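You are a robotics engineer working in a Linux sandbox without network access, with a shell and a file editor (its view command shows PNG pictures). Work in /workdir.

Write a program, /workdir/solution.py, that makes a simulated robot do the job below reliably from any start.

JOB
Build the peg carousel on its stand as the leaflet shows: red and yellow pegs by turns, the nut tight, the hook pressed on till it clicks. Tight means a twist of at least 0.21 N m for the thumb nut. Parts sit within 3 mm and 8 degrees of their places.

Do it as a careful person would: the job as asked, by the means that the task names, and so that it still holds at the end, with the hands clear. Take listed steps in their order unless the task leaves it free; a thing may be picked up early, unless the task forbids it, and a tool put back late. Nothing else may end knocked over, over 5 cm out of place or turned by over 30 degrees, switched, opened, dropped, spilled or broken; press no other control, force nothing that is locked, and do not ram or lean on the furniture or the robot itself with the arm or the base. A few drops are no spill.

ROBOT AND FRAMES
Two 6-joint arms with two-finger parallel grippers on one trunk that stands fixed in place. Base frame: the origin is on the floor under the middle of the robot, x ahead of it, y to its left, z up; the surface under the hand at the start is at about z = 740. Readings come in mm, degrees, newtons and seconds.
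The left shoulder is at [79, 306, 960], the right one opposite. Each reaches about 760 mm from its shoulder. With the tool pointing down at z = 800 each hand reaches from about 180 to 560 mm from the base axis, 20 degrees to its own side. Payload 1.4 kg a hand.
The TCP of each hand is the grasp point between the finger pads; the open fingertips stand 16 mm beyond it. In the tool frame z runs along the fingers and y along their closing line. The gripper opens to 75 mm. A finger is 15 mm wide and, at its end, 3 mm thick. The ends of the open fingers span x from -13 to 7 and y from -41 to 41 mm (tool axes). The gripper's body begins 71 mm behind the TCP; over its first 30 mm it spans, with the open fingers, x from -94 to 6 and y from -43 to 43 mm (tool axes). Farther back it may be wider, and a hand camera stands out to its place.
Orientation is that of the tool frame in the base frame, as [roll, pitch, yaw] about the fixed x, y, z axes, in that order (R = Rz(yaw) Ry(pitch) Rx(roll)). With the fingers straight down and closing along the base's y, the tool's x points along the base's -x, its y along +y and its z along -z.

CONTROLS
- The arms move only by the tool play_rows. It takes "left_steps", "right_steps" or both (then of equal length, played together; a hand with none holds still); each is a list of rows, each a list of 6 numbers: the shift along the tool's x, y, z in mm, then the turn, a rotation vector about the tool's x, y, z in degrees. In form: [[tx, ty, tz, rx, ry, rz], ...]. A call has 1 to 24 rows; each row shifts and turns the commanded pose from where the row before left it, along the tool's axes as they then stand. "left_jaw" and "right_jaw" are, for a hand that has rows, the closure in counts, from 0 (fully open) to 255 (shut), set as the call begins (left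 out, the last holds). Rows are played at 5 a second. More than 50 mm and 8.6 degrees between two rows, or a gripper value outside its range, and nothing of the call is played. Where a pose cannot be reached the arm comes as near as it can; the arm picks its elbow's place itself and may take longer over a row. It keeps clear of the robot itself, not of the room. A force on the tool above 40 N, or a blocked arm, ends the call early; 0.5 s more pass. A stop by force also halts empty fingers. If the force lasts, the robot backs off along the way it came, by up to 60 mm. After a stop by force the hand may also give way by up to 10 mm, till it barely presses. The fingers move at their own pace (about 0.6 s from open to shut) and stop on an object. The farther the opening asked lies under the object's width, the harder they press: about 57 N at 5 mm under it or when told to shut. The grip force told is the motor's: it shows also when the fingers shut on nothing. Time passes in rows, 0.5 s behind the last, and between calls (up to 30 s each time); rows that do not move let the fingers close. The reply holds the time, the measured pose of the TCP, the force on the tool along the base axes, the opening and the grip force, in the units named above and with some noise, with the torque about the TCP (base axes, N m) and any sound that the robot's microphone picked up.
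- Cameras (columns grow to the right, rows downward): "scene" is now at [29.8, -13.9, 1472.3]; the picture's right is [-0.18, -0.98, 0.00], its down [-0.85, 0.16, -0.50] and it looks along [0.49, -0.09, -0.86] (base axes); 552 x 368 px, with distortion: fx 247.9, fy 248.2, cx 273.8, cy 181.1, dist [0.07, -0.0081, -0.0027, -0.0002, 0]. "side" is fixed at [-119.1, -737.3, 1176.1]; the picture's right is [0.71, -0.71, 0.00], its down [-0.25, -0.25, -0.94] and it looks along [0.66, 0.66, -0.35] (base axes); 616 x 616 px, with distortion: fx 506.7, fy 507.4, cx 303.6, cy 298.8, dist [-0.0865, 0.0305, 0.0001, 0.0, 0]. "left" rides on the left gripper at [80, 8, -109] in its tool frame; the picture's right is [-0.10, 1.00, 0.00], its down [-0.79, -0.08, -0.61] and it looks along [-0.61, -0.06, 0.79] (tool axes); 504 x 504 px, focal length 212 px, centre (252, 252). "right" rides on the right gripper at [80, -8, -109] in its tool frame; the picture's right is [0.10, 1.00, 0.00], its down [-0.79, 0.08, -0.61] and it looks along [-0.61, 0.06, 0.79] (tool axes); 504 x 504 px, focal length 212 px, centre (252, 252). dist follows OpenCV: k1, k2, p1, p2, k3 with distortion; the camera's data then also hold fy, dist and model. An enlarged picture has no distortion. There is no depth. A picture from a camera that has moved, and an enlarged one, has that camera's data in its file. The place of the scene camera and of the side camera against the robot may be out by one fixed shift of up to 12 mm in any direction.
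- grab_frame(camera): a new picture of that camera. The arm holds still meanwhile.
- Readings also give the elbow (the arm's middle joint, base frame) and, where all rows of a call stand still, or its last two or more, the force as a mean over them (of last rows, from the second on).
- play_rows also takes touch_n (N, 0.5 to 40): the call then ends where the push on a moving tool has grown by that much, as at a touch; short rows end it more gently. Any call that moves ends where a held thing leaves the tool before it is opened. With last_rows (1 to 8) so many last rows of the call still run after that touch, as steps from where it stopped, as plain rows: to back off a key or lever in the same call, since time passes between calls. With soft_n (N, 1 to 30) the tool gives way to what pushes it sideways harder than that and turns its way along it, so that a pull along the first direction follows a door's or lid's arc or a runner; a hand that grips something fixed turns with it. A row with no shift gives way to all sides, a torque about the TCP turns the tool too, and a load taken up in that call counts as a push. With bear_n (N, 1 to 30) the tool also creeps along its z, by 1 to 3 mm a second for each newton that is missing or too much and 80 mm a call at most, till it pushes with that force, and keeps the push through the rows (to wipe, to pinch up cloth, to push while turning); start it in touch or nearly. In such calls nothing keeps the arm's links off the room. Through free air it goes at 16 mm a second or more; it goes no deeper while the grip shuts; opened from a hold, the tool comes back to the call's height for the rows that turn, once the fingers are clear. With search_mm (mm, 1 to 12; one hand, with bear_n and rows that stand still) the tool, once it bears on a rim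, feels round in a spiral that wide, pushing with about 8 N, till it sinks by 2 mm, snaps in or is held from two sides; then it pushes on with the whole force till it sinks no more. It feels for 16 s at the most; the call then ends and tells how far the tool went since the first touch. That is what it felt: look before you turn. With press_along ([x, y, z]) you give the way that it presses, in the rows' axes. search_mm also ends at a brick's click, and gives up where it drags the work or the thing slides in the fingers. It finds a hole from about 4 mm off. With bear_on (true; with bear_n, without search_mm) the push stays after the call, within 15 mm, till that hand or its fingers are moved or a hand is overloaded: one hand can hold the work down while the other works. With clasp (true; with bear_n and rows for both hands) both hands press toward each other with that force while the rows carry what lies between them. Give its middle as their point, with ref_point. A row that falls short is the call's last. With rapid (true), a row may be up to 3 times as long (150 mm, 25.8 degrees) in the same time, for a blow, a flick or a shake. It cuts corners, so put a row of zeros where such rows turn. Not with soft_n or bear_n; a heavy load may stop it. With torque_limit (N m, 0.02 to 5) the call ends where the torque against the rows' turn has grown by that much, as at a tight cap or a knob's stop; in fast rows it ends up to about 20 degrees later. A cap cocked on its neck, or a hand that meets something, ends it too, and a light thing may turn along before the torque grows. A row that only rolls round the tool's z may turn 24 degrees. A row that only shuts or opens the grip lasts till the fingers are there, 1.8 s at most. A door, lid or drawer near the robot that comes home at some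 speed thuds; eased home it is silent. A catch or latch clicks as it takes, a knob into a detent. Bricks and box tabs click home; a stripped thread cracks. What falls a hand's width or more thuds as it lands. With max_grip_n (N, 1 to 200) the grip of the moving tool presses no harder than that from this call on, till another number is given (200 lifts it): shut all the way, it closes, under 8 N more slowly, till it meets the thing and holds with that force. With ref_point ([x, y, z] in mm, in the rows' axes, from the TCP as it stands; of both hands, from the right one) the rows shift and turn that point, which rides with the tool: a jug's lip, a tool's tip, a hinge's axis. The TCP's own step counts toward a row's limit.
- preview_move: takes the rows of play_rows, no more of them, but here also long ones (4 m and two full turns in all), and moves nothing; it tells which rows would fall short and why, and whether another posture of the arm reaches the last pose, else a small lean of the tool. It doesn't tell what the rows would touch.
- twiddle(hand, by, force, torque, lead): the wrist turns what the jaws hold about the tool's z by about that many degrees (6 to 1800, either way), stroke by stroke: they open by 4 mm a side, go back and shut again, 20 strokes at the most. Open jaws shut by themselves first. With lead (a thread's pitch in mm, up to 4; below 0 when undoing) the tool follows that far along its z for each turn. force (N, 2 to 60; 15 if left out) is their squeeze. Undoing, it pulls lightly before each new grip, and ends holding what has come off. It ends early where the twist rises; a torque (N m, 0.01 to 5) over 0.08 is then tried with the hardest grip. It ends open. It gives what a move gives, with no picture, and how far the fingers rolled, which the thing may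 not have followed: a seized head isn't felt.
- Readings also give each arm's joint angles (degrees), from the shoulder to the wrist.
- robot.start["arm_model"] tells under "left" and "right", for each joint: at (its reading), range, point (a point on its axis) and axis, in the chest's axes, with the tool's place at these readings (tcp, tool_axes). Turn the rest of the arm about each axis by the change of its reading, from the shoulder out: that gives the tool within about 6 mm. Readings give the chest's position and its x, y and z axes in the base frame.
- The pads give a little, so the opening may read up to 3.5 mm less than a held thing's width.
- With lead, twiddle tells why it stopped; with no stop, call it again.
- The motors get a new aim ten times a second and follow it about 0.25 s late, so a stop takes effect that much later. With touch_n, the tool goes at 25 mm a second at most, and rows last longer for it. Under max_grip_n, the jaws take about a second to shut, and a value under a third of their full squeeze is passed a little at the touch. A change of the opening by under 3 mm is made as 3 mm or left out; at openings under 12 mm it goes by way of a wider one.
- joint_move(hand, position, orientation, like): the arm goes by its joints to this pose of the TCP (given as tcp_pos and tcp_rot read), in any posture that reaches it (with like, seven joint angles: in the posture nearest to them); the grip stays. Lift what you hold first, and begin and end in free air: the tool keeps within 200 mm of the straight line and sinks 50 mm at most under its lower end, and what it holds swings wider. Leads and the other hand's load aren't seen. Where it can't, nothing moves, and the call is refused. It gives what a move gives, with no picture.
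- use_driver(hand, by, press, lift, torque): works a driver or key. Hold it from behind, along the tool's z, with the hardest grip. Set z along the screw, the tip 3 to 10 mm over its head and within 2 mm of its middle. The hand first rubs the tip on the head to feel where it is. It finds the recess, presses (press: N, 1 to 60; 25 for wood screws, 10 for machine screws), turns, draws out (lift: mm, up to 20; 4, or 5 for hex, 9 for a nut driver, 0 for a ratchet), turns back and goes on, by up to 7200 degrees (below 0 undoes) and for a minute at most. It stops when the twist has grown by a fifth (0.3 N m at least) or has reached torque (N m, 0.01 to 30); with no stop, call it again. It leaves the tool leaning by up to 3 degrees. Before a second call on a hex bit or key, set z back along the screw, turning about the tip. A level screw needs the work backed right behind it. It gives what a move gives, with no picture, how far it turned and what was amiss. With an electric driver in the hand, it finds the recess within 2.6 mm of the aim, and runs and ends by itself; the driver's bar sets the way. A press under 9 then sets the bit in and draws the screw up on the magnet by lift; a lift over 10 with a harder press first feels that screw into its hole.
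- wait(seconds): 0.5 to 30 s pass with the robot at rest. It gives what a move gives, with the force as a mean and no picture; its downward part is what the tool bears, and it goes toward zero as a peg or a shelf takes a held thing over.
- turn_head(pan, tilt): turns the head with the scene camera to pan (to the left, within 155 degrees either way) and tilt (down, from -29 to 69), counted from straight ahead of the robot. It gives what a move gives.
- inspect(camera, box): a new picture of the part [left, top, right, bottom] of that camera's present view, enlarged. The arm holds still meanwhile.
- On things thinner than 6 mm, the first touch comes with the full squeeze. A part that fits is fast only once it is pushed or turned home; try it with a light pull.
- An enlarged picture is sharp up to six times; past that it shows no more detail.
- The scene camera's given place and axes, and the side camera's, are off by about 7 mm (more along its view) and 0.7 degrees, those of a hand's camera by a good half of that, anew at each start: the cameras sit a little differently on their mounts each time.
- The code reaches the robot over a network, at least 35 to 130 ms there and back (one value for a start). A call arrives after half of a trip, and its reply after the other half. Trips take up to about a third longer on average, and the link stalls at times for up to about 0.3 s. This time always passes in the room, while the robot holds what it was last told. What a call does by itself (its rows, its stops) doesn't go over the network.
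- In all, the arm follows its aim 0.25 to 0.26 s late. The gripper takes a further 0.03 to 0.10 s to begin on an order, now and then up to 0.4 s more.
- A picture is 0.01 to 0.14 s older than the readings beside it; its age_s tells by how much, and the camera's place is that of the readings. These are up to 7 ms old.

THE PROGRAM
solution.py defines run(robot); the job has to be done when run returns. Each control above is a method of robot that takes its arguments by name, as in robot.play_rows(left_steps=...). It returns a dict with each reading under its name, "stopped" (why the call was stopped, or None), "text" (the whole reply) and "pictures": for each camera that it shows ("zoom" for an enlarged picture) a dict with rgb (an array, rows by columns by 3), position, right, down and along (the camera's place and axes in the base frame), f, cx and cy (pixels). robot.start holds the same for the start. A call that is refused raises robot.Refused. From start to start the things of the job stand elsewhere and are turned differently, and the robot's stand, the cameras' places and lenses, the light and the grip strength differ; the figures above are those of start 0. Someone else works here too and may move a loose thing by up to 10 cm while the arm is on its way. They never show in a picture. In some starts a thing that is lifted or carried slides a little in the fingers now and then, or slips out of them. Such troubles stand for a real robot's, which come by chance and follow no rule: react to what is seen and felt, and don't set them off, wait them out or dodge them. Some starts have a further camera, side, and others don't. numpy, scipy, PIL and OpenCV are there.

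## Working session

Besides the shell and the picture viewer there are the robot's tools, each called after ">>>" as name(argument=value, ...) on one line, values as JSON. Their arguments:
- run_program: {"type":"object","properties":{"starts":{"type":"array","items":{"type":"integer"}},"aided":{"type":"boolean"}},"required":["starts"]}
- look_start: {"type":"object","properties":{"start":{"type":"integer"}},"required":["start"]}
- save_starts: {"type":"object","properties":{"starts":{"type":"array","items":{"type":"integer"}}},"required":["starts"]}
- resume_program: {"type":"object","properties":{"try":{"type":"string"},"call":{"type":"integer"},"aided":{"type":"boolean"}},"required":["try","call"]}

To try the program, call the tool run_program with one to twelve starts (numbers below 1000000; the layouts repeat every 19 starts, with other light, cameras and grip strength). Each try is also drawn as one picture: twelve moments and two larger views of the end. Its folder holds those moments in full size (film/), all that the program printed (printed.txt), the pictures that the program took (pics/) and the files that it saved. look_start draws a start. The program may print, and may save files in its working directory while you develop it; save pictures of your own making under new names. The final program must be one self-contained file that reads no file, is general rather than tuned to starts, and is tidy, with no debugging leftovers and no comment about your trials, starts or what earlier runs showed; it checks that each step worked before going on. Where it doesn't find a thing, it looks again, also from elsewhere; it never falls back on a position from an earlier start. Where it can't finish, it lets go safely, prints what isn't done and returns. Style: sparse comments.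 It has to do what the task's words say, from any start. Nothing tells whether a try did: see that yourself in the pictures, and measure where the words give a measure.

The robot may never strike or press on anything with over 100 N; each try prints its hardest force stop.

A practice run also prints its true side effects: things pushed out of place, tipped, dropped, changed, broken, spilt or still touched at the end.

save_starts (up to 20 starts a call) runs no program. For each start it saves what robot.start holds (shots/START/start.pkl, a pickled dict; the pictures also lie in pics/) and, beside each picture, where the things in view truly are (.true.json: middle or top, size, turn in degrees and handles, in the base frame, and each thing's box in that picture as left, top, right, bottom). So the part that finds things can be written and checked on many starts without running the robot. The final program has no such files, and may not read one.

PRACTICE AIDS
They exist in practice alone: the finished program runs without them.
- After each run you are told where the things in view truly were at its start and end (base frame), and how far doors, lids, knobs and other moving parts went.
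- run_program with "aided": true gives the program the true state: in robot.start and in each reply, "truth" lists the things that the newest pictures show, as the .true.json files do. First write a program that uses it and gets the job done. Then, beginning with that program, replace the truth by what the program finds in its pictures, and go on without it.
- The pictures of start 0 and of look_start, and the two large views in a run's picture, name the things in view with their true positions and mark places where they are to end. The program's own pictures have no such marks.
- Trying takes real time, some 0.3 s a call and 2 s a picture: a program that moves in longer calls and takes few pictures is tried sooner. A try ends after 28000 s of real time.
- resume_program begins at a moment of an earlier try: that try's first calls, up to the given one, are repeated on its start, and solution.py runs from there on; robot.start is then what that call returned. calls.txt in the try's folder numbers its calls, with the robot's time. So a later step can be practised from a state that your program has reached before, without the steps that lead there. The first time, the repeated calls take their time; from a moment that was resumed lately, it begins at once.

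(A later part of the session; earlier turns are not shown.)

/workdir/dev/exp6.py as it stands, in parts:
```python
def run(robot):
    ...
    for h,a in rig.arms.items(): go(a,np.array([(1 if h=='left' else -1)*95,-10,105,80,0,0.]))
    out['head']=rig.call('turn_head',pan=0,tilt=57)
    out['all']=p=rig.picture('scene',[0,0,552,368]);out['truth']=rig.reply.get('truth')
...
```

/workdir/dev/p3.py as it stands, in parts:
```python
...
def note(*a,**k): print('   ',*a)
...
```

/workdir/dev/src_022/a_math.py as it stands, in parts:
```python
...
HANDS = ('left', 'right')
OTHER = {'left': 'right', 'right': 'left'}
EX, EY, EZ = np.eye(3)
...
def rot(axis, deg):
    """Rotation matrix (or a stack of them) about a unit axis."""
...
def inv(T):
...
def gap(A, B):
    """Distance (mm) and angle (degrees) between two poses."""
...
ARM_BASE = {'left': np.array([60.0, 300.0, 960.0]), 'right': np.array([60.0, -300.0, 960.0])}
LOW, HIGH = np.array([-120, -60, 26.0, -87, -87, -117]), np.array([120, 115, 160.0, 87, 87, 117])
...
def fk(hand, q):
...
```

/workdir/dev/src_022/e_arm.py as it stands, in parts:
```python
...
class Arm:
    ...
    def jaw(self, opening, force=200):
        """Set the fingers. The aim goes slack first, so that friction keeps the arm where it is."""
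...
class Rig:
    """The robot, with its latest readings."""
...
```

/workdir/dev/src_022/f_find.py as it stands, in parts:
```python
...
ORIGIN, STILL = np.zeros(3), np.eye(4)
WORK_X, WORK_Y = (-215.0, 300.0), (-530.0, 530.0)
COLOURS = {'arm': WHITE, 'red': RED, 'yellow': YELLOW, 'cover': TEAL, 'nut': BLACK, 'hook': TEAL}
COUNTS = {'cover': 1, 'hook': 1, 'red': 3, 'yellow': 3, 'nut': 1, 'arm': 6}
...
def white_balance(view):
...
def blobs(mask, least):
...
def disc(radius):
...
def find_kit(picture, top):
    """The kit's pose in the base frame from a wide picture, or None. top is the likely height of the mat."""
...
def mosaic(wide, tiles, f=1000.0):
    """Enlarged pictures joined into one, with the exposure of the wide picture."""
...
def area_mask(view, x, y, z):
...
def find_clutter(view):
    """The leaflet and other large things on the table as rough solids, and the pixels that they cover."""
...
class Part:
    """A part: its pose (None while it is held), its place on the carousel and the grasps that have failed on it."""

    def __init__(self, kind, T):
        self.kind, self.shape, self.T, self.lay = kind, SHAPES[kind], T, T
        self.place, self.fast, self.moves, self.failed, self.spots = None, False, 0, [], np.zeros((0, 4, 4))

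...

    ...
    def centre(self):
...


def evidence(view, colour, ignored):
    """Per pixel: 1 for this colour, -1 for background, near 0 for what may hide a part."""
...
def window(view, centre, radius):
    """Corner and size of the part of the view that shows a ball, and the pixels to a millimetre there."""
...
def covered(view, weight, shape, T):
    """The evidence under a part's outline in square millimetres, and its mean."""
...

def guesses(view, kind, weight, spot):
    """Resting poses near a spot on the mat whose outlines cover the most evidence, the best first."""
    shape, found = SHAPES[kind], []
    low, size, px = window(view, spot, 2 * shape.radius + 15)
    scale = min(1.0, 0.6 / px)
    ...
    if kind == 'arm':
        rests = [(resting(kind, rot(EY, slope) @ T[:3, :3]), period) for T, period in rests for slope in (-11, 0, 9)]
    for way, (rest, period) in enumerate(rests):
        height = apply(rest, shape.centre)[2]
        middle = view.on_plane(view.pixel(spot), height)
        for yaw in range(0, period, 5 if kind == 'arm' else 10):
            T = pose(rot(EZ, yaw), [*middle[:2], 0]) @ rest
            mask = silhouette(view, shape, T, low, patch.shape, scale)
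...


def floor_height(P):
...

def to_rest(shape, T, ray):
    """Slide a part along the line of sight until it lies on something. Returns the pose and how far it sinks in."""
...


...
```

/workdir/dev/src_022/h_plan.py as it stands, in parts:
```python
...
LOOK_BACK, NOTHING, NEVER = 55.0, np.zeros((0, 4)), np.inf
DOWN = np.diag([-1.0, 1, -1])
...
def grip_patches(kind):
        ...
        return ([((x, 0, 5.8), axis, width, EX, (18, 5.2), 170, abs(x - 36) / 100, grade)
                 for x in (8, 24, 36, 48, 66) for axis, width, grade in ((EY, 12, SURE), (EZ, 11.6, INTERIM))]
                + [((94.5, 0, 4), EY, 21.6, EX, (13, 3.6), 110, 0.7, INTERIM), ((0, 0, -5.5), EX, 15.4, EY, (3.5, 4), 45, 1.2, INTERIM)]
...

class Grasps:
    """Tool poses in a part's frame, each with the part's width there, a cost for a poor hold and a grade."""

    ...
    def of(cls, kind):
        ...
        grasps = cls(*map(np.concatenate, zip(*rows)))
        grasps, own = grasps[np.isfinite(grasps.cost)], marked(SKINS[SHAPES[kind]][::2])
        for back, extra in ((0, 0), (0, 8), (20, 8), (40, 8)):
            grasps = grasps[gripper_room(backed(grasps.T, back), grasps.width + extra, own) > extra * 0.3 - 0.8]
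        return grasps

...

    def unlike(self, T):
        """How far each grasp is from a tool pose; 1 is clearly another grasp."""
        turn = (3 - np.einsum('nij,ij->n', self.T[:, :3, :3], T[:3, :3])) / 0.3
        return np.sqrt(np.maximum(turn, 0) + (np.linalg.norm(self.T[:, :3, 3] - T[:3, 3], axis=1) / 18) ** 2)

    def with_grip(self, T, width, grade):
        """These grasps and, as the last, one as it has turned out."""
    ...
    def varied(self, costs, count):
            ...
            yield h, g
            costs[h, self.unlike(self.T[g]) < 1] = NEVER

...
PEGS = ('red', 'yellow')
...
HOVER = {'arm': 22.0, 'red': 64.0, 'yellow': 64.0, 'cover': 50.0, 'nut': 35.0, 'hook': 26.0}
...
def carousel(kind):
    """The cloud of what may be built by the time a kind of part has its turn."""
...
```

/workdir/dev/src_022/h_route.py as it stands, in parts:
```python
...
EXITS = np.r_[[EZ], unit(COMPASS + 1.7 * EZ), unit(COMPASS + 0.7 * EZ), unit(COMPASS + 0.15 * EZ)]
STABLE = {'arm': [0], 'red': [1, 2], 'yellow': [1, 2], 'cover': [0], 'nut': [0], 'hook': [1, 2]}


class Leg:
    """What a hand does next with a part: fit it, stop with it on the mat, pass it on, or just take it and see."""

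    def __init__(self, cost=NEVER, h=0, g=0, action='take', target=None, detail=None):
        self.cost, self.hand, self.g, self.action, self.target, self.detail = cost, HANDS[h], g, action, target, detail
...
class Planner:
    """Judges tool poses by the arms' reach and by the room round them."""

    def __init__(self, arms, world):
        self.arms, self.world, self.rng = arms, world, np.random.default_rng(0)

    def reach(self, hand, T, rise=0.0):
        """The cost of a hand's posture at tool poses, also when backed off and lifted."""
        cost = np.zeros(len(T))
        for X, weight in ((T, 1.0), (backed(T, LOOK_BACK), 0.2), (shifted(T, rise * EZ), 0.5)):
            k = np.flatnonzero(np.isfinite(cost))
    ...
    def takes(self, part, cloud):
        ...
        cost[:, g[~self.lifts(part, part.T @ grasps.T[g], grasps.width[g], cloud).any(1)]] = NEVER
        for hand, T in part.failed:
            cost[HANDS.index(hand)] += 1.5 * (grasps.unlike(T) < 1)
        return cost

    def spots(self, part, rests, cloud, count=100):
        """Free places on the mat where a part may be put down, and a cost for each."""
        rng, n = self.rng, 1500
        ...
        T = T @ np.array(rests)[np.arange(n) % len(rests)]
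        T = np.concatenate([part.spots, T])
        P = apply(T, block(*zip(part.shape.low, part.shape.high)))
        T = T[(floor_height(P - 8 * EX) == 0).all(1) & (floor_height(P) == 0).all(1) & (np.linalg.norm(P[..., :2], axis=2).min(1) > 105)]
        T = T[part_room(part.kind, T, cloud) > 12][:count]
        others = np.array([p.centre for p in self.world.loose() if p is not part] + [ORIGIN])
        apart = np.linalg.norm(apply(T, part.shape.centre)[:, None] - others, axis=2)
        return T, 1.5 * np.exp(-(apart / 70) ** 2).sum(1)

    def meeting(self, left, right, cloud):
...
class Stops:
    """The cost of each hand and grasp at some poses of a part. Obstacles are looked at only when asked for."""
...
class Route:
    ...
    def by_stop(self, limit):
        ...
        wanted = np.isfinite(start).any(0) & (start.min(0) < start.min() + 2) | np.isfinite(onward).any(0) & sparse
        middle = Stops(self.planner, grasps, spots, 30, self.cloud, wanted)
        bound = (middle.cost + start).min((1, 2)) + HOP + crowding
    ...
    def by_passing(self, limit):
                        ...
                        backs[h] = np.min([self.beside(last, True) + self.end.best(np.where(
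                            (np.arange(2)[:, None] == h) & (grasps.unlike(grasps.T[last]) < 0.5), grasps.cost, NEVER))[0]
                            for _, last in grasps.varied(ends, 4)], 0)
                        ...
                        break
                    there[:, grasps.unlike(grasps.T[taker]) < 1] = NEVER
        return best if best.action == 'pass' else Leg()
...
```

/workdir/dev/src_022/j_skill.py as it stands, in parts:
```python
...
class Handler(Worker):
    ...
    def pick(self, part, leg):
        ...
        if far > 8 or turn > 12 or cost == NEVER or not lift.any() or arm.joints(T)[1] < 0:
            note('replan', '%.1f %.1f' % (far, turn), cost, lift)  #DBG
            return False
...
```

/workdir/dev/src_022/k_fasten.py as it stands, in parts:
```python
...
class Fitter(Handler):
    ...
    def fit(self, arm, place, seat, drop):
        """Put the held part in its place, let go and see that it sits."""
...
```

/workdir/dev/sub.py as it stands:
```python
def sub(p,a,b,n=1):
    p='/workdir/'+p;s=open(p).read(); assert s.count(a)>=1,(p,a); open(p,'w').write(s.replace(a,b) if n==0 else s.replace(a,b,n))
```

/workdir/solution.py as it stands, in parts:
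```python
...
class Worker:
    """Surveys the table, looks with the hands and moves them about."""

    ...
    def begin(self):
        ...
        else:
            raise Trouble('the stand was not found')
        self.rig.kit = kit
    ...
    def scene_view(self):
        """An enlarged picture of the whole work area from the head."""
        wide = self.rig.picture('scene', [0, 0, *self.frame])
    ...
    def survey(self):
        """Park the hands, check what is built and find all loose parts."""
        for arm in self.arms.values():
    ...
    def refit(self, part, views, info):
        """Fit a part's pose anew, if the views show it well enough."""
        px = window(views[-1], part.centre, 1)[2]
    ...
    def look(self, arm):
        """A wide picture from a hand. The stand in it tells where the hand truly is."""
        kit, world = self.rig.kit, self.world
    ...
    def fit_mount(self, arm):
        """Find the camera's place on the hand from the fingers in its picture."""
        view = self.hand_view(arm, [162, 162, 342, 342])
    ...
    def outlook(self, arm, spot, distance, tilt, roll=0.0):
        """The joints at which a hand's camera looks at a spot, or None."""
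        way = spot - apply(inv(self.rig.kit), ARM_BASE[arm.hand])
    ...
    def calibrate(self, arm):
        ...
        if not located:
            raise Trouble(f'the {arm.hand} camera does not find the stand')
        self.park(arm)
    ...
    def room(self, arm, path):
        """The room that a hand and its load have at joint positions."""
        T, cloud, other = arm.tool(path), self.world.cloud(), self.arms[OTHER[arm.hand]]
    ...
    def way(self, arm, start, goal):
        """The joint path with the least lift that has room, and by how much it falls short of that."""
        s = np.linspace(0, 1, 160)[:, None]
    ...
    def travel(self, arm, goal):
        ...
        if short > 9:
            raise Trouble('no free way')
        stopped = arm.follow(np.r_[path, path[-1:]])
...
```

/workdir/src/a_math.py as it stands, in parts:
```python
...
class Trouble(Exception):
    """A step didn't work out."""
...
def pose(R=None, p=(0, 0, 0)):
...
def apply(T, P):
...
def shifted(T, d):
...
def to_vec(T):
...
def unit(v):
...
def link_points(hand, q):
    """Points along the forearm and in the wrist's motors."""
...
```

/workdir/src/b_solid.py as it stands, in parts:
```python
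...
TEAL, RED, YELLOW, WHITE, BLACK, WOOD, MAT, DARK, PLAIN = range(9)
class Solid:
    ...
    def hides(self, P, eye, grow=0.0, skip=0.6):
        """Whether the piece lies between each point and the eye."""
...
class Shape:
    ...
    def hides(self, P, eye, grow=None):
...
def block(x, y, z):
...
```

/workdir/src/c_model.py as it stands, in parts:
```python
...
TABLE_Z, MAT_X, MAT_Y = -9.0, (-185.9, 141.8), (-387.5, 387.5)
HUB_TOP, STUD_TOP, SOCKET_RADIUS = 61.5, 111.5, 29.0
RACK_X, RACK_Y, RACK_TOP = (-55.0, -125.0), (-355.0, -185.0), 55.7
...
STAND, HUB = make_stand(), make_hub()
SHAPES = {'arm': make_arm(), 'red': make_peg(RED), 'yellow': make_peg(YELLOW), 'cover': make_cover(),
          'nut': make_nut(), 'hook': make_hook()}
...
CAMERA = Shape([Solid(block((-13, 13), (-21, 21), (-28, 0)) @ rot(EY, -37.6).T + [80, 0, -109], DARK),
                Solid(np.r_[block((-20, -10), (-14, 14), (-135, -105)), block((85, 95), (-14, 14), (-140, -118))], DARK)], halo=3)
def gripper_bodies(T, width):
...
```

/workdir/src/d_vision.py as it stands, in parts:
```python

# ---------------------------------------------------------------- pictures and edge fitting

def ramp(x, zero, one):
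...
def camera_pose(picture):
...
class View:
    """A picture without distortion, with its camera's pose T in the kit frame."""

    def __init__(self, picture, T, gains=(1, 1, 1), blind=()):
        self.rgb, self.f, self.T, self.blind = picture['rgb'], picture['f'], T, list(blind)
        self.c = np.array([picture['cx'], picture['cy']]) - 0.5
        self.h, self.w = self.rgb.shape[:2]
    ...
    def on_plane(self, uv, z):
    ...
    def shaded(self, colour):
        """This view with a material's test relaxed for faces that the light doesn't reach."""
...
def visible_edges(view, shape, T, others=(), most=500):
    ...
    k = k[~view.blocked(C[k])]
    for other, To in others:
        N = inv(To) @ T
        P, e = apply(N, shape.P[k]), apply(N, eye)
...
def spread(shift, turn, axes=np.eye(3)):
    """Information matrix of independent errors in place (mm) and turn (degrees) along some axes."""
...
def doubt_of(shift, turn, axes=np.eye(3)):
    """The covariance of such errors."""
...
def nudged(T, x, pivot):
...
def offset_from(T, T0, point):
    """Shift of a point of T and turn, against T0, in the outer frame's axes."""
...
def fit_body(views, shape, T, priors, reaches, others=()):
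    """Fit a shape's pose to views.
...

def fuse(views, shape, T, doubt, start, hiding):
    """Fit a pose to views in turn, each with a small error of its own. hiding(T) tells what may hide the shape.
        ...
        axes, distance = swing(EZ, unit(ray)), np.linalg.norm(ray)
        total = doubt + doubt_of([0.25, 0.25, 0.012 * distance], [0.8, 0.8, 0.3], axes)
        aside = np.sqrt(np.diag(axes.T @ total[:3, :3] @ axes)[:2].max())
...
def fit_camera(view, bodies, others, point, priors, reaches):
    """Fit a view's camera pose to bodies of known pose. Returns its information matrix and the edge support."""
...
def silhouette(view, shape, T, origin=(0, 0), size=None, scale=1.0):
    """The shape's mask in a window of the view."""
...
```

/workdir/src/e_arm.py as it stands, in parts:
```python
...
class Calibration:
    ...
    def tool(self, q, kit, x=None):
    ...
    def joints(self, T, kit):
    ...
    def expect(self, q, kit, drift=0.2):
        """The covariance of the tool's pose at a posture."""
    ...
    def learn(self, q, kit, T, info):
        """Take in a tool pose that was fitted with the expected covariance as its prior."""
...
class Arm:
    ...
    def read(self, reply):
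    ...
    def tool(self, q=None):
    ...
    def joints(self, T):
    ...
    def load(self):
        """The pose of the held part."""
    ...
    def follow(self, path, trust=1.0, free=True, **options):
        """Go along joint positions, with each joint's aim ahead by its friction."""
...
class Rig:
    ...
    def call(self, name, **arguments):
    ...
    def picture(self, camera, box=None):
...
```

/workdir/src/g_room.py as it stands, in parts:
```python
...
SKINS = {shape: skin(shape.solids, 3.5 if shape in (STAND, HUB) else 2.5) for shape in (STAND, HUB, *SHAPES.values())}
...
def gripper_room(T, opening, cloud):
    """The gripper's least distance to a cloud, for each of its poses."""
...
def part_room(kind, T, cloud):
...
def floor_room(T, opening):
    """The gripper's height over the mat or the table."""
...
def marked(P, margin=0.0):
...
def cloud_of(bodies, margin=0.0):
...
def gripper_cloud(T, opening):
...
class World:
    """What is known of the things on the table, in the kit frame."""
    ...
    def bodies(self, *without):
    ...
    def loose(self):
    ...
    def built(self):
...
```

```bash
cd /workdir; cat > /tmp/e2.py <<'E'
exec(open('/workdir/dev/sub.py').read())
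D,F,P,R='src/d_vision.py','src/f_find.py','src/h_plan.py','src/h_route.py'
sub(D,"""    def __init__(self, picture, T, gains=(1, 1, 1), blind=()):
        self.rgb, self.f, self.T, self.blind = picture['rgb'], picture['f'], T, list(blind)
""","""    def __init__(self, picture, T, gains=(1, 1, 1), blind=(), others=()):
        self.rgb, self.f, self.T, self.blind, self.others = picture['rgb'], picture['f'], T, list(blind), list(others)
""")
sub(D,'''    """A picture without distortion, with its camera's pose T in the kit frame."""''',
'''    """A picture without distortion, with its camera's pose T in the kit frame.

    blind are the bodies that ride with the camera, in its frame, and others those of the other hand."""''')
sub(D,"    for other, To in others:\n","    for other, To in [*others, *view.others]:\n")
sub(D,"def fuse(views, shape, T, doubt, start, hiding):","def fuse(views, shape, T, doubt, start, hiding, error):")
sub(D,"doubt_of([0.25, 0.25, 0.012 * distance], [0.8, 0.8, 0.3], axes)","doubt_of([error, error, 0.012 * distance], [0.8, 0.8, 0.3], axes)")
sub(F,'''    """A part: its pose (None while it is held), its place on the carousel and the grasps that have failed on it."""''',
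'''    """A part: its pose (None while it is held), other poses that it may have, and its place on the carousel."""''')
sub(F,"self.place, self.fast, self.moves, self.failed, self.spots","self.place, self.fast, self.moves, self.rivals, self.spots")
sub(F,'''def guesses(view, kind, weight, spot):
    """Resting poses near a spot on the mat whose outlines cover the most evidence, the best first."""
    shape, found = SHAPES[kind], []
''','''def guesses(view, kind, weight, pixel, level=0.0, slopes=(-11, 0, 9)):
    """Poses that rest at a level near a pixel and whose outlines cover the most evidence, the best first."""
    shape, spot, found = SHAPES[kind], view.on_plane(pixel, level + 10), []
''')
sub(F,"for slope in (-11, 0, 9)]","for slope in slopes]")
sub(F,'''        height = apply(rest, shape.centre)[2]
        middle = view.on_plane(view.pixel(spot), height)
''','''        height = apply(rest, shape.centre)[2] + level
        middle = view.on_plane(pixel, height)
''')
sub(F,"T = pose(rot(EZ, yaw), [*middle[:2], 0]) @ rest","T = pose(rot(EZ, yaw), [*middle[:2], level]) @ rest")
s=open('/workdir/'+F).read();s=s[:s.index('def to_rest(')]+'''def to_rest(shape, T, ray, supports):
    """Slide a part along the line of sight until it lies on something. Returns the pose and whether it does."""
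    steps = np.arange(-24, 25, 0.5)
    P = apply(T, shape.P[::3]) + steps[:, None, None] * ray
    room = (P[..., 2] - floor_height(P)).min(1)
    for other, X in supports:
        if np.linalg.norm(apply(X, other.centre) - apply(T, shape.centre)) < other.radius + shape.radius + 24:
            Q = apply(inv(X), P)
            for s in other.solids:
                near = ((Q > s.low - 1) & (Q < s.high + 1)).all(-1)
                depth = np.full(near.shape, 9.0)
                depth[near] = s.depth(Q[near]) + 7 * other.halo
                room = np.minimum(room, depth.min(1))
    n = np.flatnonzero(room >= min(room.max() - 0.2, -0.4))[-1]
    return shifted(T, steps[n] * ray), n < len(steps) - 1


def nearest_twin(kind, T, like):
    """Of the poses that look the same as T, the one nearest to another."""
    twins = {'arm': [0], 'hook': [0], 'red': [0, 180], 'yellow': [0, 180]}.get(kind, np.arange(360))
    twins = T @ pose(rot(EZ, np.array(twins, float)))
    return twins[np.einsum('nij,ij->n', twins[:, :3, :3], like[:3, :3]).argmax()]


def judged(view, kind, weight, start, others, likely=1.0, settle=True):
    """Fit a lying part from a starting pose. Returns its worth, the mean evidence, the edge support and the pose."""
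    shape = SHAPES[kind]
    reaches = np.clip(np.array([5, 3, 2]) * window(view, apply(start, shape.centre), 1)[2], 2.5, 24)
    T = fit_body([view], shape, start, [(start, spread([8, 8, 1], [3, 3, 10]))], reaches[:2], others)[0]
    if settle:
        T, borne = to_rest(shape, T, unit(apply(T, shape.centre) - view.T[:3, 3]), others)
        likely *= (0.8 if T[2, 2] < -0.5 else 1.0) * (1.0 if borne else 0.5)
    T, _, support = fit_body([view], shape, T, [(T, spread([8, 8, 2.5], 6))], reaches[1:], others)
    area, mean = covered(view, weight, shape, T)
    return max(area, 0) * (0.5 + support[:2].sum()) * likely, mean, support[0], T


def find_parts(view, kind, count, known, ignored, hints=()):
    """Up to count more parts of a kind, besides the known bodies, outside the ignored pixels."""
    shape, colour, found = SHAPES[kind], COLOURS[kind], []
    px = view.f / np.linalg.norm(view.T[:3, 3])
    ignored = ignored.copy()

    def explain(other, T):
        ignored[cv2.dilate(silhouette(view, other, T), disc(1.5 * px + 0.5)) > 0] = True

    for other, T in known:
        if (other.colour == colour).any():
            explain(other, T)
    tried = np.zeros_like(ignored)
    for _ in range(count + 6):
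        weight = evidence(view, colour, ignored)
        solid = cv2.morphologyEx(((weight > 0.7) & ~tried).astype(np.uint8), cv2.MORPH_OPEN, disc(1.5 * px))
        spots = blobs(solid, 25 * px * px)
        if not spots or len(found) >= count:
            break
        mask, others = spots[0][0], list(known) + [p.body for p in found]
        pixel = np.argwhere(mask).mean(0)[::-1]
        starts = guesses(view, kind, weight, pixel)
        if np.hypot(*view.on_plane(pixel, HUB_TOP + 15)[:2]) < 150:
            starts += guesses(view, kind, weight, pixel, HUB_TOP + 6)[:5]
        fits = [judged(view, kind, weight, T, others) for T in starts]
        fits += [judged(view, kind, weight, T, others, 1.05, False) for T in hints
                 if np.linalg.norm(view.pixel(apply(T, shape.centre)) - pixel) < shape.radius * px]
        if kind == 'arm' and max((f[2] for f in fits), default=0) < 0.7:
            fits += [judged(view, kind, weight, T, others, 0.9) for T in guesses(view, kind, weight, pixel, 0, (-45, -28, 24, 42))]
        fits.sort(key=lambda f: -f[0])
        if fits and fits[0][1] > 0.25 and fits[0][2] > (0.65 if kind == 'nut' else 0.5):
            part = Part(kind, fits[0][3])
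            part.seen = fits[0][1:3]  #DBG
            for worth, _, _, T in fits:
                if worth > 0.78 * fits[0][0] and all(np.dot(gap(nearest_twin(kind, T, X), X), [1, 0.4]) > 7 for X in [part.T] + part.rivals):
                    part.rivals.append(T)
            found.append(part)
            explain(*part.body)
        else:
            tried |= mask
    return found
'''
open('/workdir/'+F,'w').write(s)

sub(P,"for x in (8, 24, 36, 48, 66) for","for x in (8, 24, 36, 48, 62) for")
sub(P,"""        grasps, own = grasps[np.isfinite(grasps.cost)], marked(SKINS[SHAPES[kind]][::2])
""","""        grasps, own = grasps[np.isfinite(grasps.cost)], marked(SKINS[SHAPES[kind]][::2])
        if kind == 'arm':
            own = np.r_[own, own[own[:, 0] > 79] - [4, 0, 0, 0]]
""")
sub(P,'''    def unlike(self, T):
        """How far each grasp is from a tool pose; 1 is clearly another grasp."""
        turn = (3 - np.einsum('nij,ij->n', self.T[:, :3, :3], T[:3, :3])) / 0.3
        return np.sqrt(np.maximum(turn, 0) + (np.linalg.norm(self.T[:, :3, 3] - T[:3, 3], axis=1) / 18) ** 2)

''','')
sub(P,'''class Grasps:
''','''def unlike(poses, T):
    """How far each of some tool poses is from another; 1 is clearly another grasp."""
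    turn = (3 - np.einsum('nij,ij->n', poses[:, :3, :3], T[:3, :3])) / 0.3
    return np.sqrt(np.maximum(turn, 0) + (np.linalg.norm(poses[:, :3, 3] - T[:3, 3], axis=1) / 18) ** 2)


class Grasps:
''')
sub(P,"self.unlike(self.T[g])","unlike(self.T, self.T[g])")
sub(R,"grasps.unlike(grasps.T[last])","unlike(grasps.T, grasps.T[last])")
sub(R,"grasps.unlike(grasps.T[taker])","unlike(grasps.T, grasps.T[taker])")
sub(R,"""        for hand, T in part.failed:
            cost[HANDS.index(hand)] += 1.5 * (grasps.unlike(T) < 1)
""","")
sub(R,'''    """Judges tool poses by the arms' reach and by the room round them."""''','''    """Judges tool poses by the arms' reach, by the room round them and by what has failed there."""''')
sub(R,"self.arms, self.world, self.rng = arms, world, np.random.default_rng(0)","self.arms, self.world, self.rng, self.failed = arms, world, np.random.default_rng(0), {hand: [] for hand in HANDS}")
sub(R,"""        cost = np.zeros(len(T))
        for X, weight""","""        cost = sum((1.2 * (unlike(T, X) < 1) for X in self.failed[hand]), np.zeros(len(T)))
        for X, weight""")
sub(R,'''        """Free places on the mat where a part may be put down, and a cost for each."""''','''        """Free places on the mat or in the rack where a part may be put down, and a cost for each."""''')
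sub(R,"        T = np.concatenate([part.spots, T])\n","        T = np.concatenate([part.spots[~hanging(part.spots)], T])\n")
sub(R,"""        others = np.array([p.centre for p in self.world.loose() if p is not part] + [ORIGIN])
        apart = np.linalg.norm(apply(T, part.shape.centre)[:, None] - others, axis=2)
        return T, 1.5 * np.exp(-(apart / 70) ** 2).sum(1)
""","""        others = [p for p in self.world.loose() if p is not part]
        if part.kind in PEGS:
            T = np.r_[SLOTS[part_room(part.kind, SLOTS, cloud_of([(HUB, STILL)] + [p.body for p in others])) > 10], T]
        apart = np.linalg.norm(apply(T, part.shape.centre)[:, None] - np.array([p.centre for p in others] + [ORIGIN]), axis=2)
        return T, np.where(hanging(T), 0.3, 1.5) * np.exp(-(apart / 70) ** 2).sum(1)
""")
sub(R,"""'nut': [0], 'hook': [1, 2]}
""","""'nut': [0], 'hook': [1, 2]}
SLOTS = np.array([pose(rot(EZ, yaw), [x, y, RACK_TOP]) for x in RACK_X for y in range(-330, -205, 15) for yaw in (90.0, 270.0)])


def hanging(T):
    return T[..., 2, 3] == RACK_TOP
""")
sub(R,"middle = Stops(self.planner, grasps, spots, 30, self.cloud, wanted)","middle = Stops(self.planner, grasps, spots, np.where(hanging(spots), HOVER['red'], 30)[:, None], self.cloud, wanted)")
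E
python3 /tmp/e2.py && cat > src/i_see.py <<'E'


# ---------------------------------------------------------------- looking and moving

PARK = {hand: np.array([side * 95, -10, 105, 80, 0, 0.0]) for hand, side in zip(HANDS, (1, -1))}
LIFTS = [np.zeros(6)] + [a * np.array(v) for a in (5, 10, 16, 24, 34) for v in ((0, -1, 0, 0.6, 0, 0), (0, -1.9, 1.5, 0.4, 0, 0))]
# A hand that watches looks past its fingertips.
GAZE = rot(EX, 15) @ EZ
POSTS = np.array([rot(EZ, yaw) @ rot(EY, -tilt) @ DOWN @ rot(EZ, roll) for yaw in range(0, 360, 15)
                  for tilt in range(15, 76, 15) for roll in range(-90, 91, 45)])


def ease(s):
    s = np.clip(s, 0, 1)
    return s * s * (3 - 2 * s)


def round_about(points, margin):
    return (np.reshape(points, (-1, 1, 3)) + block(*[(-margin, margin)] * 3)).reshape(-1, 3)


class Worker:
    """Surveys the table, looks with the hands and moves them about."""

    def __init__(self, robot):
        self.rig = Rig(robot)
        self.arms = self.rig.arms
        self.world = self.planner = self.scene = None
        self.frame = np.array(robot.start['pictures']['scene']['rgb'].shape[1::-1])
        self.rng = np.random.default_rng(1)

    def other(self, arm):
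        return self.arms[OTHER[arm.hand]]

    def begin(self):
        for hand, arm in self.arms.items():
            arm.follow(np.linspace(arm.q, PARK[hand], 17)[1:])
        for pan, tilt in ((0, 57), (20, 52), (-20, 52), (0, 45), (0, 65)):
            self.rig.call('turn_head', pan=pan, tilt=tilt)
            wide = self.rig.picture('scene', [0, 0, *self.frame])
            kit = find_kit(wide, 749.0)
            if kit is not None:
                break
        else:
            raise Trouble('the stand was not found')
        self.rig.kit = kit
        self.scene = View(wide, inv(kit) @ camera_pose(wide))
        white_balance(self.scene)
        self.survey()
        for arm in self.arms.values():
            self.calibrate(arm)

    def scene_view(self):
        """An enlarged picture of the whole work area from the head."""
        wide = self.rig.picture('scene', [0, 0, *self.frame])
        uv = View(wide, self.scene.T).pixel(block(WORK_X, WORK_Y, (TABLE_Z, 80)))
        low, high, tile = np.maximum(uv.min(0), 0), np.minimum(uv.max(0), self.frame), np.array([120, 80])
        counts = np.ceil((high - low - tile) / (tile - 15)).astype(int) + 1
        corners = [np.linspace(a, b, n).astype(int) for a, b, n in zip(low, high - tile, counts)]
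        tiles = [self.rig.picture('scene', [x, y, x + tile[0], y + tile[1]]) for x in corners[0] for y in corners[1]]
        view = View(mosaic(wide, tiles), self.scene.T, self.scene.gains)
        white_balance(view)
        others = self.world.bodies()[2:] if self.world else []
        fit_camera(view, [(STAND, STILL)], others, inv(view.T)[:3, 3], [(view.T, spread(8, 1))], [10, 6, 3, 2, 2])
        self.scene = view
        return view

    def survey(self):
        """Park the hands, check what is built and find all loose parts."""
        for arm in self.arms.values():
            self.park(arm)
        view = self.scene_view()
        clutter, hidden = find_clutter(view)
        if self.world is None:
            self.world = World(self.rig.kit, clutter)
            self.planner = Planner(self.arms, self.world)
        world = self.world
        others = [b for b in world.built() if b[0] is not HUB]
        T, _, support = fit_body([view], HUB, world.hub, [(STILL, spread([1.5, 1.5, 0.05], [0.05, 0.05, 4]))], [8, 4, 2], others)
        note('hub', to_vec(T), support)  #DBG
        if support[0] > 0.4:
            world.move_hub(T)
        doubtful = [p for p in world.parts if p.place and not self.shows(view, p)]
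        before, world.parts = [p for p in world.parts if not p.place], [p for p in world.parts if p.place]
        self.find_loose(view, hidden, before)
        if doubtful:
            for part in doubtful:
                self.check(part)
            before += [p for p in doubtful if not p.place]
            world.parts = [p for p in world.parts if p.place]
            self.find_loose(view, hidden, before)
        note('survey', [(p.kind, p.centre.round().tolist(), len(p.rivals)) for p in world.parts if not p.place], view=view, bodies=world.bodies())  #DBG

    def find_loose(self, view, hidden, before):
        world, hidden = self.world, hidden | ~area_mask(view, WORK_X, WORK_Y, (TABLE_Z, 40))
        for kind, count in COUNTS.items():
            old = [p for p in before if p.kind == kind]
            found = find_parts(view, kind, count - sum(p.kind == kind for p in world.parts), world.bodies(), hidden, [p.lay for p in old])
            for part in found:
                part.moves = max((p.moves for p in old if np.linalg.norm(apply(p.lay, p.shape.centre) - part.centre) < 25), default=0)
            world.parts += found

    def shows(self, view, part):
        """Whether the head sees a part in its place."""
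        T, _, support = fit_body([view], part.shape, part.T, [(part.T, spread(1.5, 3))], [5, 2.5], self.world.bodies(part))
        off = np.linalg.norm(view.pixel(apply(T, part.shape.corners)) - view.pixel(apply(part.T, part.shape.corners)), axis=1).max()
        note('shows', part.place, '%.1f px' % off, support)  #DBG
        return support[0] > 0.45 and off < 5

    def check(self, part):
        """Look at a built part with both hands."""
        eyes, across = [], ORIGIN
        for arm in self.arms.values():
            if self.watch(arm, apply(part.T, SKINS[part.shape][::20]), self.world.bodies(part), across):
                eyes.append(arm)
                across = part.centre - (arm.tool() @ arm.mount)[:3, 3]
        self.sits(part, eyes)
        for arm in eyes:
            self.park(arm)

    def sits(self, part, eyes):
        """Whether a part sits in its place, as some hands see it. If not, it counts as loose again."""
        views = self.anchored(eyes, part.place, apply(part.T, part.shape.corners), [part.body], part)
        support, T, _ = self.locate(views, part.shape, part.T, doubt_of([1.5, 1.5, 2.5], 3), lambda _: self.world.bodies(part))
        off = offset_from(T, part.T, part.shape.centre)
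        if part.kind not in ('arm', *PEGS):
            off[5] = 0
        note('sits', part.place, '%.2f' % support, off, views=views, bodies=[(part.shape, T)])  #DBG
        play = 1.4 if part.kind in (*PEGS, 'hook', 'nut') else 1.0
        if support > 0.4 and np.linalg.norm(off[:3]) < 2.0 * play and np.linalg.norm(off[3:]) < 5 * play:
            return True
        part.place, part.fast = None, False
        if support > 0.4:
            part.T = part.lay = T
        return False

    def socket(self, place):
        """The part that takes a peg, or None."""
        return next((p for p in self.world.parts if place and place[0] in PEGS and p.place == ('arm', place[1])), None)

    def anchored(self, eyes, place, points, hiding, *without):
        """Enlarged views of some points and of what bears a place, with their cameras put right against that."""
        world, base = self.world, self.socket(place)
        if not place:
            return [self.zoom(arm, round_about(points, 10)) for arm in eyes]
        if base:
            shape, T, doubt = base.shape, base.T, doubt_of([0.7, 1.0, 0.4], [0.4, 0.4, 1.0], base.T)
        else:
            shape, T, doubt = HUB, world.hub, doubt_of([0.8, 0.8, 0.1], [0.1, 0.1, 2.0])
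        views = [self.zoom(arm, round_about(np.r_[points, apply(T, shape.corners)], 6)) for arm in eyes]
        hiding = hiding + [b for b in world.bodies(base, *without) if b[0] is not HUB or base]
        support, X, fits = self.locate(views, shape, T, doubt, lambda _: hiding, 1.3)
        note('anchor', '%.2f' % support, offset_from(X, T, shape.centre), *[('%.2f %.1f' % f[1:], offset_from(f[0], X, shape.centre)[:3]) for f in fits])  #DBG
        if support > 0.4:
            for view, (seen, met, shown) in zip(views, fits):
                if met > 0.42 and shown > 0.3:
                    view.T = X @ inv(seen) @ view.T
            if base:
                base.T = X
            else:
                world.move_hub(X)
        return views

    def locate(self, views, shape, T, doubt, hiding, error=0.25):
        """The pose near T that suits all views best. Returns its edge support, the pose and each view's own fit."""
        views, best = [view.shaded(shape.solids[0].colour) for view in views], (-NEVER, 0.0, T, [])
        for attempt in range(14 * bool(views)):
            jolt = self.rng.multivariate_normal(np.zeros(6), doubt) * (attempt >= len(views)) * (1 + attempt / 10)
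            first = attempt % len(views)
            X, fits = fuse(views[first:] + views[:first], shape, T, doubt * (1 + 2 * jolt.any()),
                           nudged(T, jolt, apply(T, shape.centre)), hiding, error)
            fits, off = [fits[view] for view in views], offset_from(X, T, shape.centre)
            support, shown = np.array([fit[1:] for fit in fits]).T
            worth = shown @ (support - 0.4) - 0.004 * off @ np.linalg.solve(doubt, off)
            if worth > best[0] + 0.02:
                best = (worth, shown @ support / max(shown.sum(), 0.5), X, fits)
                weakest = support[shown > 0.3].min(initial=1)
            if weakest > 0.75 - attempt / 60:
                break
        return best[1:]

    def refit(self, part, views, info):
        """Fit a part's pose anew, if the views show it well enough."""
        px = window(views[-1], part.centre, 1)[2]
        T, _, support = fit_body(views, part.shape, part.T, [(part.T, info)],
                                 np.clip(np.array([4, 2, 1]) * px, 2.5, 20), self.world.bodies(part))
        note('refit', part.kind, support, offset_from(T, part.T, part.shape.centre), view=views[-1], bodies=[(part.shape, T)])  #DBG
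        if support[0] > 0.4:
            part.T = T
        return support[0] > 0.4

    # ---- hand cameras

    def hand_view(self, arm, box=None):
        other = self.other(arm)
        return View(self.rig.picture(arm.hand, box), arm.tool() @ arm.mount, arm.gains, gripper_bodies(inv(arm.mount), arm.width),
                    gripper_bodies(other.tool(), other.width) + [(CAMERA, other.tool())])

    def zoom(self, arm, points):
        """An enlarged picture of some points."""
        f, middle, full = arm.lens
        C = apply(inv(arm.tool() @ arm.mount), points)
        uv = np.clip(f * C[:, :2] / np.maximum(C[:, 2:], 1) + middle, 0, full)
        size = int(np.clip(np.ptp(uv, axis=0).max() + 8, full / 5, full))
        corner = np.clip((uv.min(0) + uv.max(0) - size) / 2, 0, full - size).astype(int)
        return self.hand_view(arm, [*corner, *(corner + size)])

    def look(self, arm):
        """A wide picture from a hand. The stand in it tells where the hand truly is."""
        kit, world = self.rig.kit, self.world
        covariance = arm.cal.expect(arm.q, kit)
        view = self.hand_view(arm)
        arm.gains = white_balance(view)
        expected, sigma, tcp = view.T, np.sqrt(np.diag(covariance)), inv(arm.mount)[:3, 3]
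        doubt = view.f * (np.linalg.norm(sigma[:3]) / 200 + np.radians(np.linalg.norm(sigma[3:])))
        reaches = [r for r in (22, 14, 9) if r < 2 * doubt] + [6, 4, 2.5]
        hiding = [p.body for p in world.loose()] + [(a.held.shape, a.load()) for a in self.arms.values() if a.held]
        best = (0.0, 0.0, None, None)
        for attempt in range(14 if doubt > 12 else 5):
            if attempt == 1:
                covariance = arm.cal.expect(arm.q, kit, 2.0)
            jolt = self.rng.multivariate_normal(np.zeros(6), covariance) * (attempt > 1) * (1 + 0.05 * attempt)
            view.T = nudged(expected, jolt, arm.tool()[:3, 3])
            info, support, count = fit_camera(view, world.built(), hiding, tcp, [(expected, np.linalg.inv(covariance))],
                                              reaches if attempt == 0 else [16, 10, 6, 4, 2.5])
            off = offset_from(view.T, expected, tcp)
            worth = support - 0.003 * max(off @ np.linalg.solve(covariance, off) - 12, 0)
            if count > 40 and worth > best[0] - 0.02 * (attempt == 1):
                best = (worth, support, view.T, info)
            if best[0] > 0.68 or (count < 30 and doubt < 12):
                break
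        view.located = best[0] > 0.5
        if view.located:
            arm.cal.learn(arm.q, kit, best[2] @ inv(arm.mount), best[3])
        view.T = arm.tool() @ arm.mount
        note('look', arm.hand, 'sup %.2f %.2f n %d tries %d doubt %.0f' % (best[0], best[1], count, attempt, doubt), offset_from(view.T, expected, tcp), view=view, bodies=world.bodies())  #DBG
        return view

    def fit_mount(self, arm):
        """Find the camera's place on the hand from the fingers in its picture."""
        view = self.hand_view(arm, [162, 162, 342, 342])
        view.T, view.blind, view.others = arm.mount, [], []
        grey = view.image.mean(2)
        view.maps[DARK] = ramp(grey, *(np.percentile(grey, [60, 8]) @ [[0.7, 0.3], [0.3, 0.7]])).astype(np.float32)
        fingers = gripper_bodies(STILL, arm.width)[1:]
        _, support, _ = fit_camera(view, fingers, [], ORIGIN, [(arm.mount, spread([2.5, 2.5, 5], 0.3, arm.mount))], [32, 24, 14, 8, 4, 3])
        note('mount', arm.hand, to_vec(inv(arm.mount) @ view.T), '%.2f' % support, view=view, bodies=fingers)  #DBG
        if support > 0.7:
            arm.mount = view.T
        return support > 0.7

    def outlook(self, arm, spot, distance, tilt, roll=0.0):
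        """The joints at which a hand's camera looks at a spot, or None."""
        way = spot - apply(inv(self.rig.kit), ARM_BASE[arm.hand])
        R = rot(EZ, np.degrees(np.arctan2(way[1], way[0]))) @ rot(EY, -tilt) @ DOWN @ rot(EZ, roll)
        q, margin = arm.joints(pose(R, spot - R @ arm.mount[:3, 2] * distance))
        return q if margin > 3 and self.room(arm, q[None])[0] > 14 else None

    def calibrate(self, arm):
        side = 1 if arm.hand == 'left' else -1
        if arm.width < 74:
            arm.jaw(75)
        for x, y, tilt in ((-70, 510, -5), (-120, 500, -15), (20, 520, 0), (-70, 560, 10), (190, 250, 5)):
            q = self.outlook(arm, np.array([x, side * y, TABLE_Z]), 190, tilt)
            if q is not None:
                self.travel(arm, q)
                if self.fit_mount(arm):
                    break
        located = 0
        for y, distance, tilt, roll in ((40, 230, 5, 0), (130, 190, 25, 60), (130, 190, 10, -60), (0, 170, 30, 0), (200, 200, 0, 0), (0, 260, 15, 0)):
            q = self.outlook(arm, np.array([-30, side * y, 40]), distance, tilt, roll)
            if q is not None and located < 3:
                self.travel(arm, q)
                located += self.look(arm).located
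        if not located:
            raise Trouble(f'the {arm.hand} camera does not find the stand')
        self.park(arm)

    def watch(self, arm, points, hiding, across):
        """Bring a free hand to where it sees some points from the side, crosswise to a way. Returns whether it could."""
        rays = POSTS @ arm.mount[:3, :3] @ GAZE
        n = np.repeat(np.flatnonzero((rays[:, 2] < -0.22) & (rays[:, 2] > -0.75)), 3)
        rays, distance = rays[n], np.resize([280.0, 360, 450], len(n))
        eyes = points.mean(0) - rays * distance[:, None]
        q, margin = arm.joints(pose(POSTS[n], eyes - POSTS[n] @ arm.mount[:3, 3]))
        cost = (distance / 250 + 8 * (rays[:, 2] + 0.42) ** 2 + 2.5 * (unit(rays * [1, 1, 0]) @ unit(across * [1, 1, 0])) ** 2
                + np.exp(-np.maximum(margin, 0) / 10) + np.abs(q - arm.q).max(1) / 200)
        links = link_points(arm.hand, q)[:, 2:]
        fine = (margin > 6) & ((links[..., 0] > 230) | (np.abs(links[..., 1]) > 280)).all(1)
        order = [n for n in np.argsort(cost) if fine[n]][:250]
        other, best = self.other(arm), (NEVER, None)
        hiding = hiding + gripper_bodies(other.tool(), other.width) + [(CAMERA, other.tool())]
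        for n in np.array(order)[self.room(arm, q[order]) > 19][:70] if order else ():
            if cost[n] < best[0]:
                hidden = [shape.hides(apply(inv(T), points), apply(inv(T), eyes[n]), 0) for shape, T in hiding]
                hidden += [solid.hides(points, eyes[n]) for solid in self.world.clutter]
                best = min(best, (cost[n] + 5 * np.any(hidden, 0).mean(), n))
        if best[1] is None:
            return False
        note('watch', arm.hand, '%.1f %.1f' % (best[0], cost[best[1]]), rays[best[1]], distance[best[1]], unit(across))  #DBG
        self.travel(arm, q[best[1]])
        self.look(arm)
        return True

    # ---- free motion

    def room(self, arm, path):
        """The room that a hand and its load have at joint positions."""
        T, cloud, other = arm.tool(path), self.world.cloud(), self.other(arm)
        cloud = np.r_[cloud, gripper_cloud(other.tool(), other.width)]
        if other.held:
            cloud = np.r_[cloud, cloud_of([(other.held.shape, other.load())], 2.0)]
        apart = np.linalg.norm(link_points(arm.hand, path)[:, :, None] - link_points(other.hand, other.q), axis=-1).min((1, 2))
        room = [gripper_room(T, arm.width, cloud), floor_room(T, arm.width), self.world.wrist_room(arm.hand, path), (apart - 120) / 2]
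        if arm.held:
            X = T @ inv(arm.grip)
            P = apply(X, arm.held.shape.corners)
            room += [part_room(arm.held.kind, X, cloud), (P[..., 2] - floor_height(P)).min(1)]
        return np.min(room, 0)

    def way(self, arm, start, goal):
        """The joint path with the least lift that has room, and by how much it falls short of that."""
        s = np.linspace(0, 1, 160)[:, None]
        best = (NEVER, None)
        for lift in LIFTS:
            along = ease((s - 0.12) / 0.76) if lift.any() else s
            path = start + (goal - start) * along + lift * ease(np.minimum(s, 1 - s) / 0.3)
            path = np.clip(path, np.minimum(LOW, np.minimum(start, goal)), np.maximum(HIGH, np.maximum(start, goal)))
            T = fk(arm.hand, path)
            step = to_vec(inv(T[:-1]) @ T[1:])
            length = np.r_[0, np.cumsum(np.maximum(np.linalg.norm(step[:, :3], axis=1), 5.5 * np.linalg.norm(step[:, 3:], axis=1)))]

            def at(distances):
                return np.array([np.interp(distances, length, joint) for joint in path.T]).T

            d = np.linspace(0, length[-1], int(length[-1] / 12) + 2)
            room = self.room(arm, at(d))
            short = (np.minimum(14, np.minimum(room[0] + 0.2 * d, room[-1] + 0.2 * d[::-1]) - 1.5) - room).max()
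            if short < best[0]:
                count = int(length[-1] / 30) + 3
                u = np.arange(1, count + 1) / count
                best = (short, at(length[-1] * (0.45 * u + 0.55 * ease(u))))
            if short <= 0:
                break
        return best

    def travel(self, arm, goal):
        if np.abs(goal - arm.q).max() < 0.3:
            return
        if (goal < LOW - 3).any() or (goal > HIGH + 3).any():
            raise Trouble('a pose is out of reach')
        short, path = self.way(arm, arm.q, goal)
        for middle in ((0.0, 95.0, 60.0), (-20.0, 110.0, 60.0), (10.0, 60.0, 70.0)) if short > 0 else ():
            via = np.r_[(arm.q[0] + goal[0]) / 2, middle, 0, (arm.q[5] + goal[5]) / 2]
            first, second = self.way(arm, arm.q, via), self.way(arm, via, goal)
            if short > 0 and max(first[0], second[0]) < short and self.room(arm, via[None])[0] > 14:
                short, path = max(first[0], second[0]), np.r_[first[1], second[1]]
        note('travel', arm.hand, len(path), '%.1f' % short, goal.round())  #DBG
        if short > 9:
            raise Trouble('no free way')
        path = np.r_[[arm.q], path, path[-1:]]
        try:
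            arm.follow(path[1:])
        except Trouble:
            reached = max(np.abs(path - arm.q).sum(1).argmin(), 1)
            arm.follow(path[max(reached - 2, 0):reached][::-1])
            raise

    def park(self, arm):
        if np.abs(arm.q - PARK[arm.hand]).max() > 4:
            self.travel(arm, PARK[arm.hand])
E
```

```text
(no output)
```

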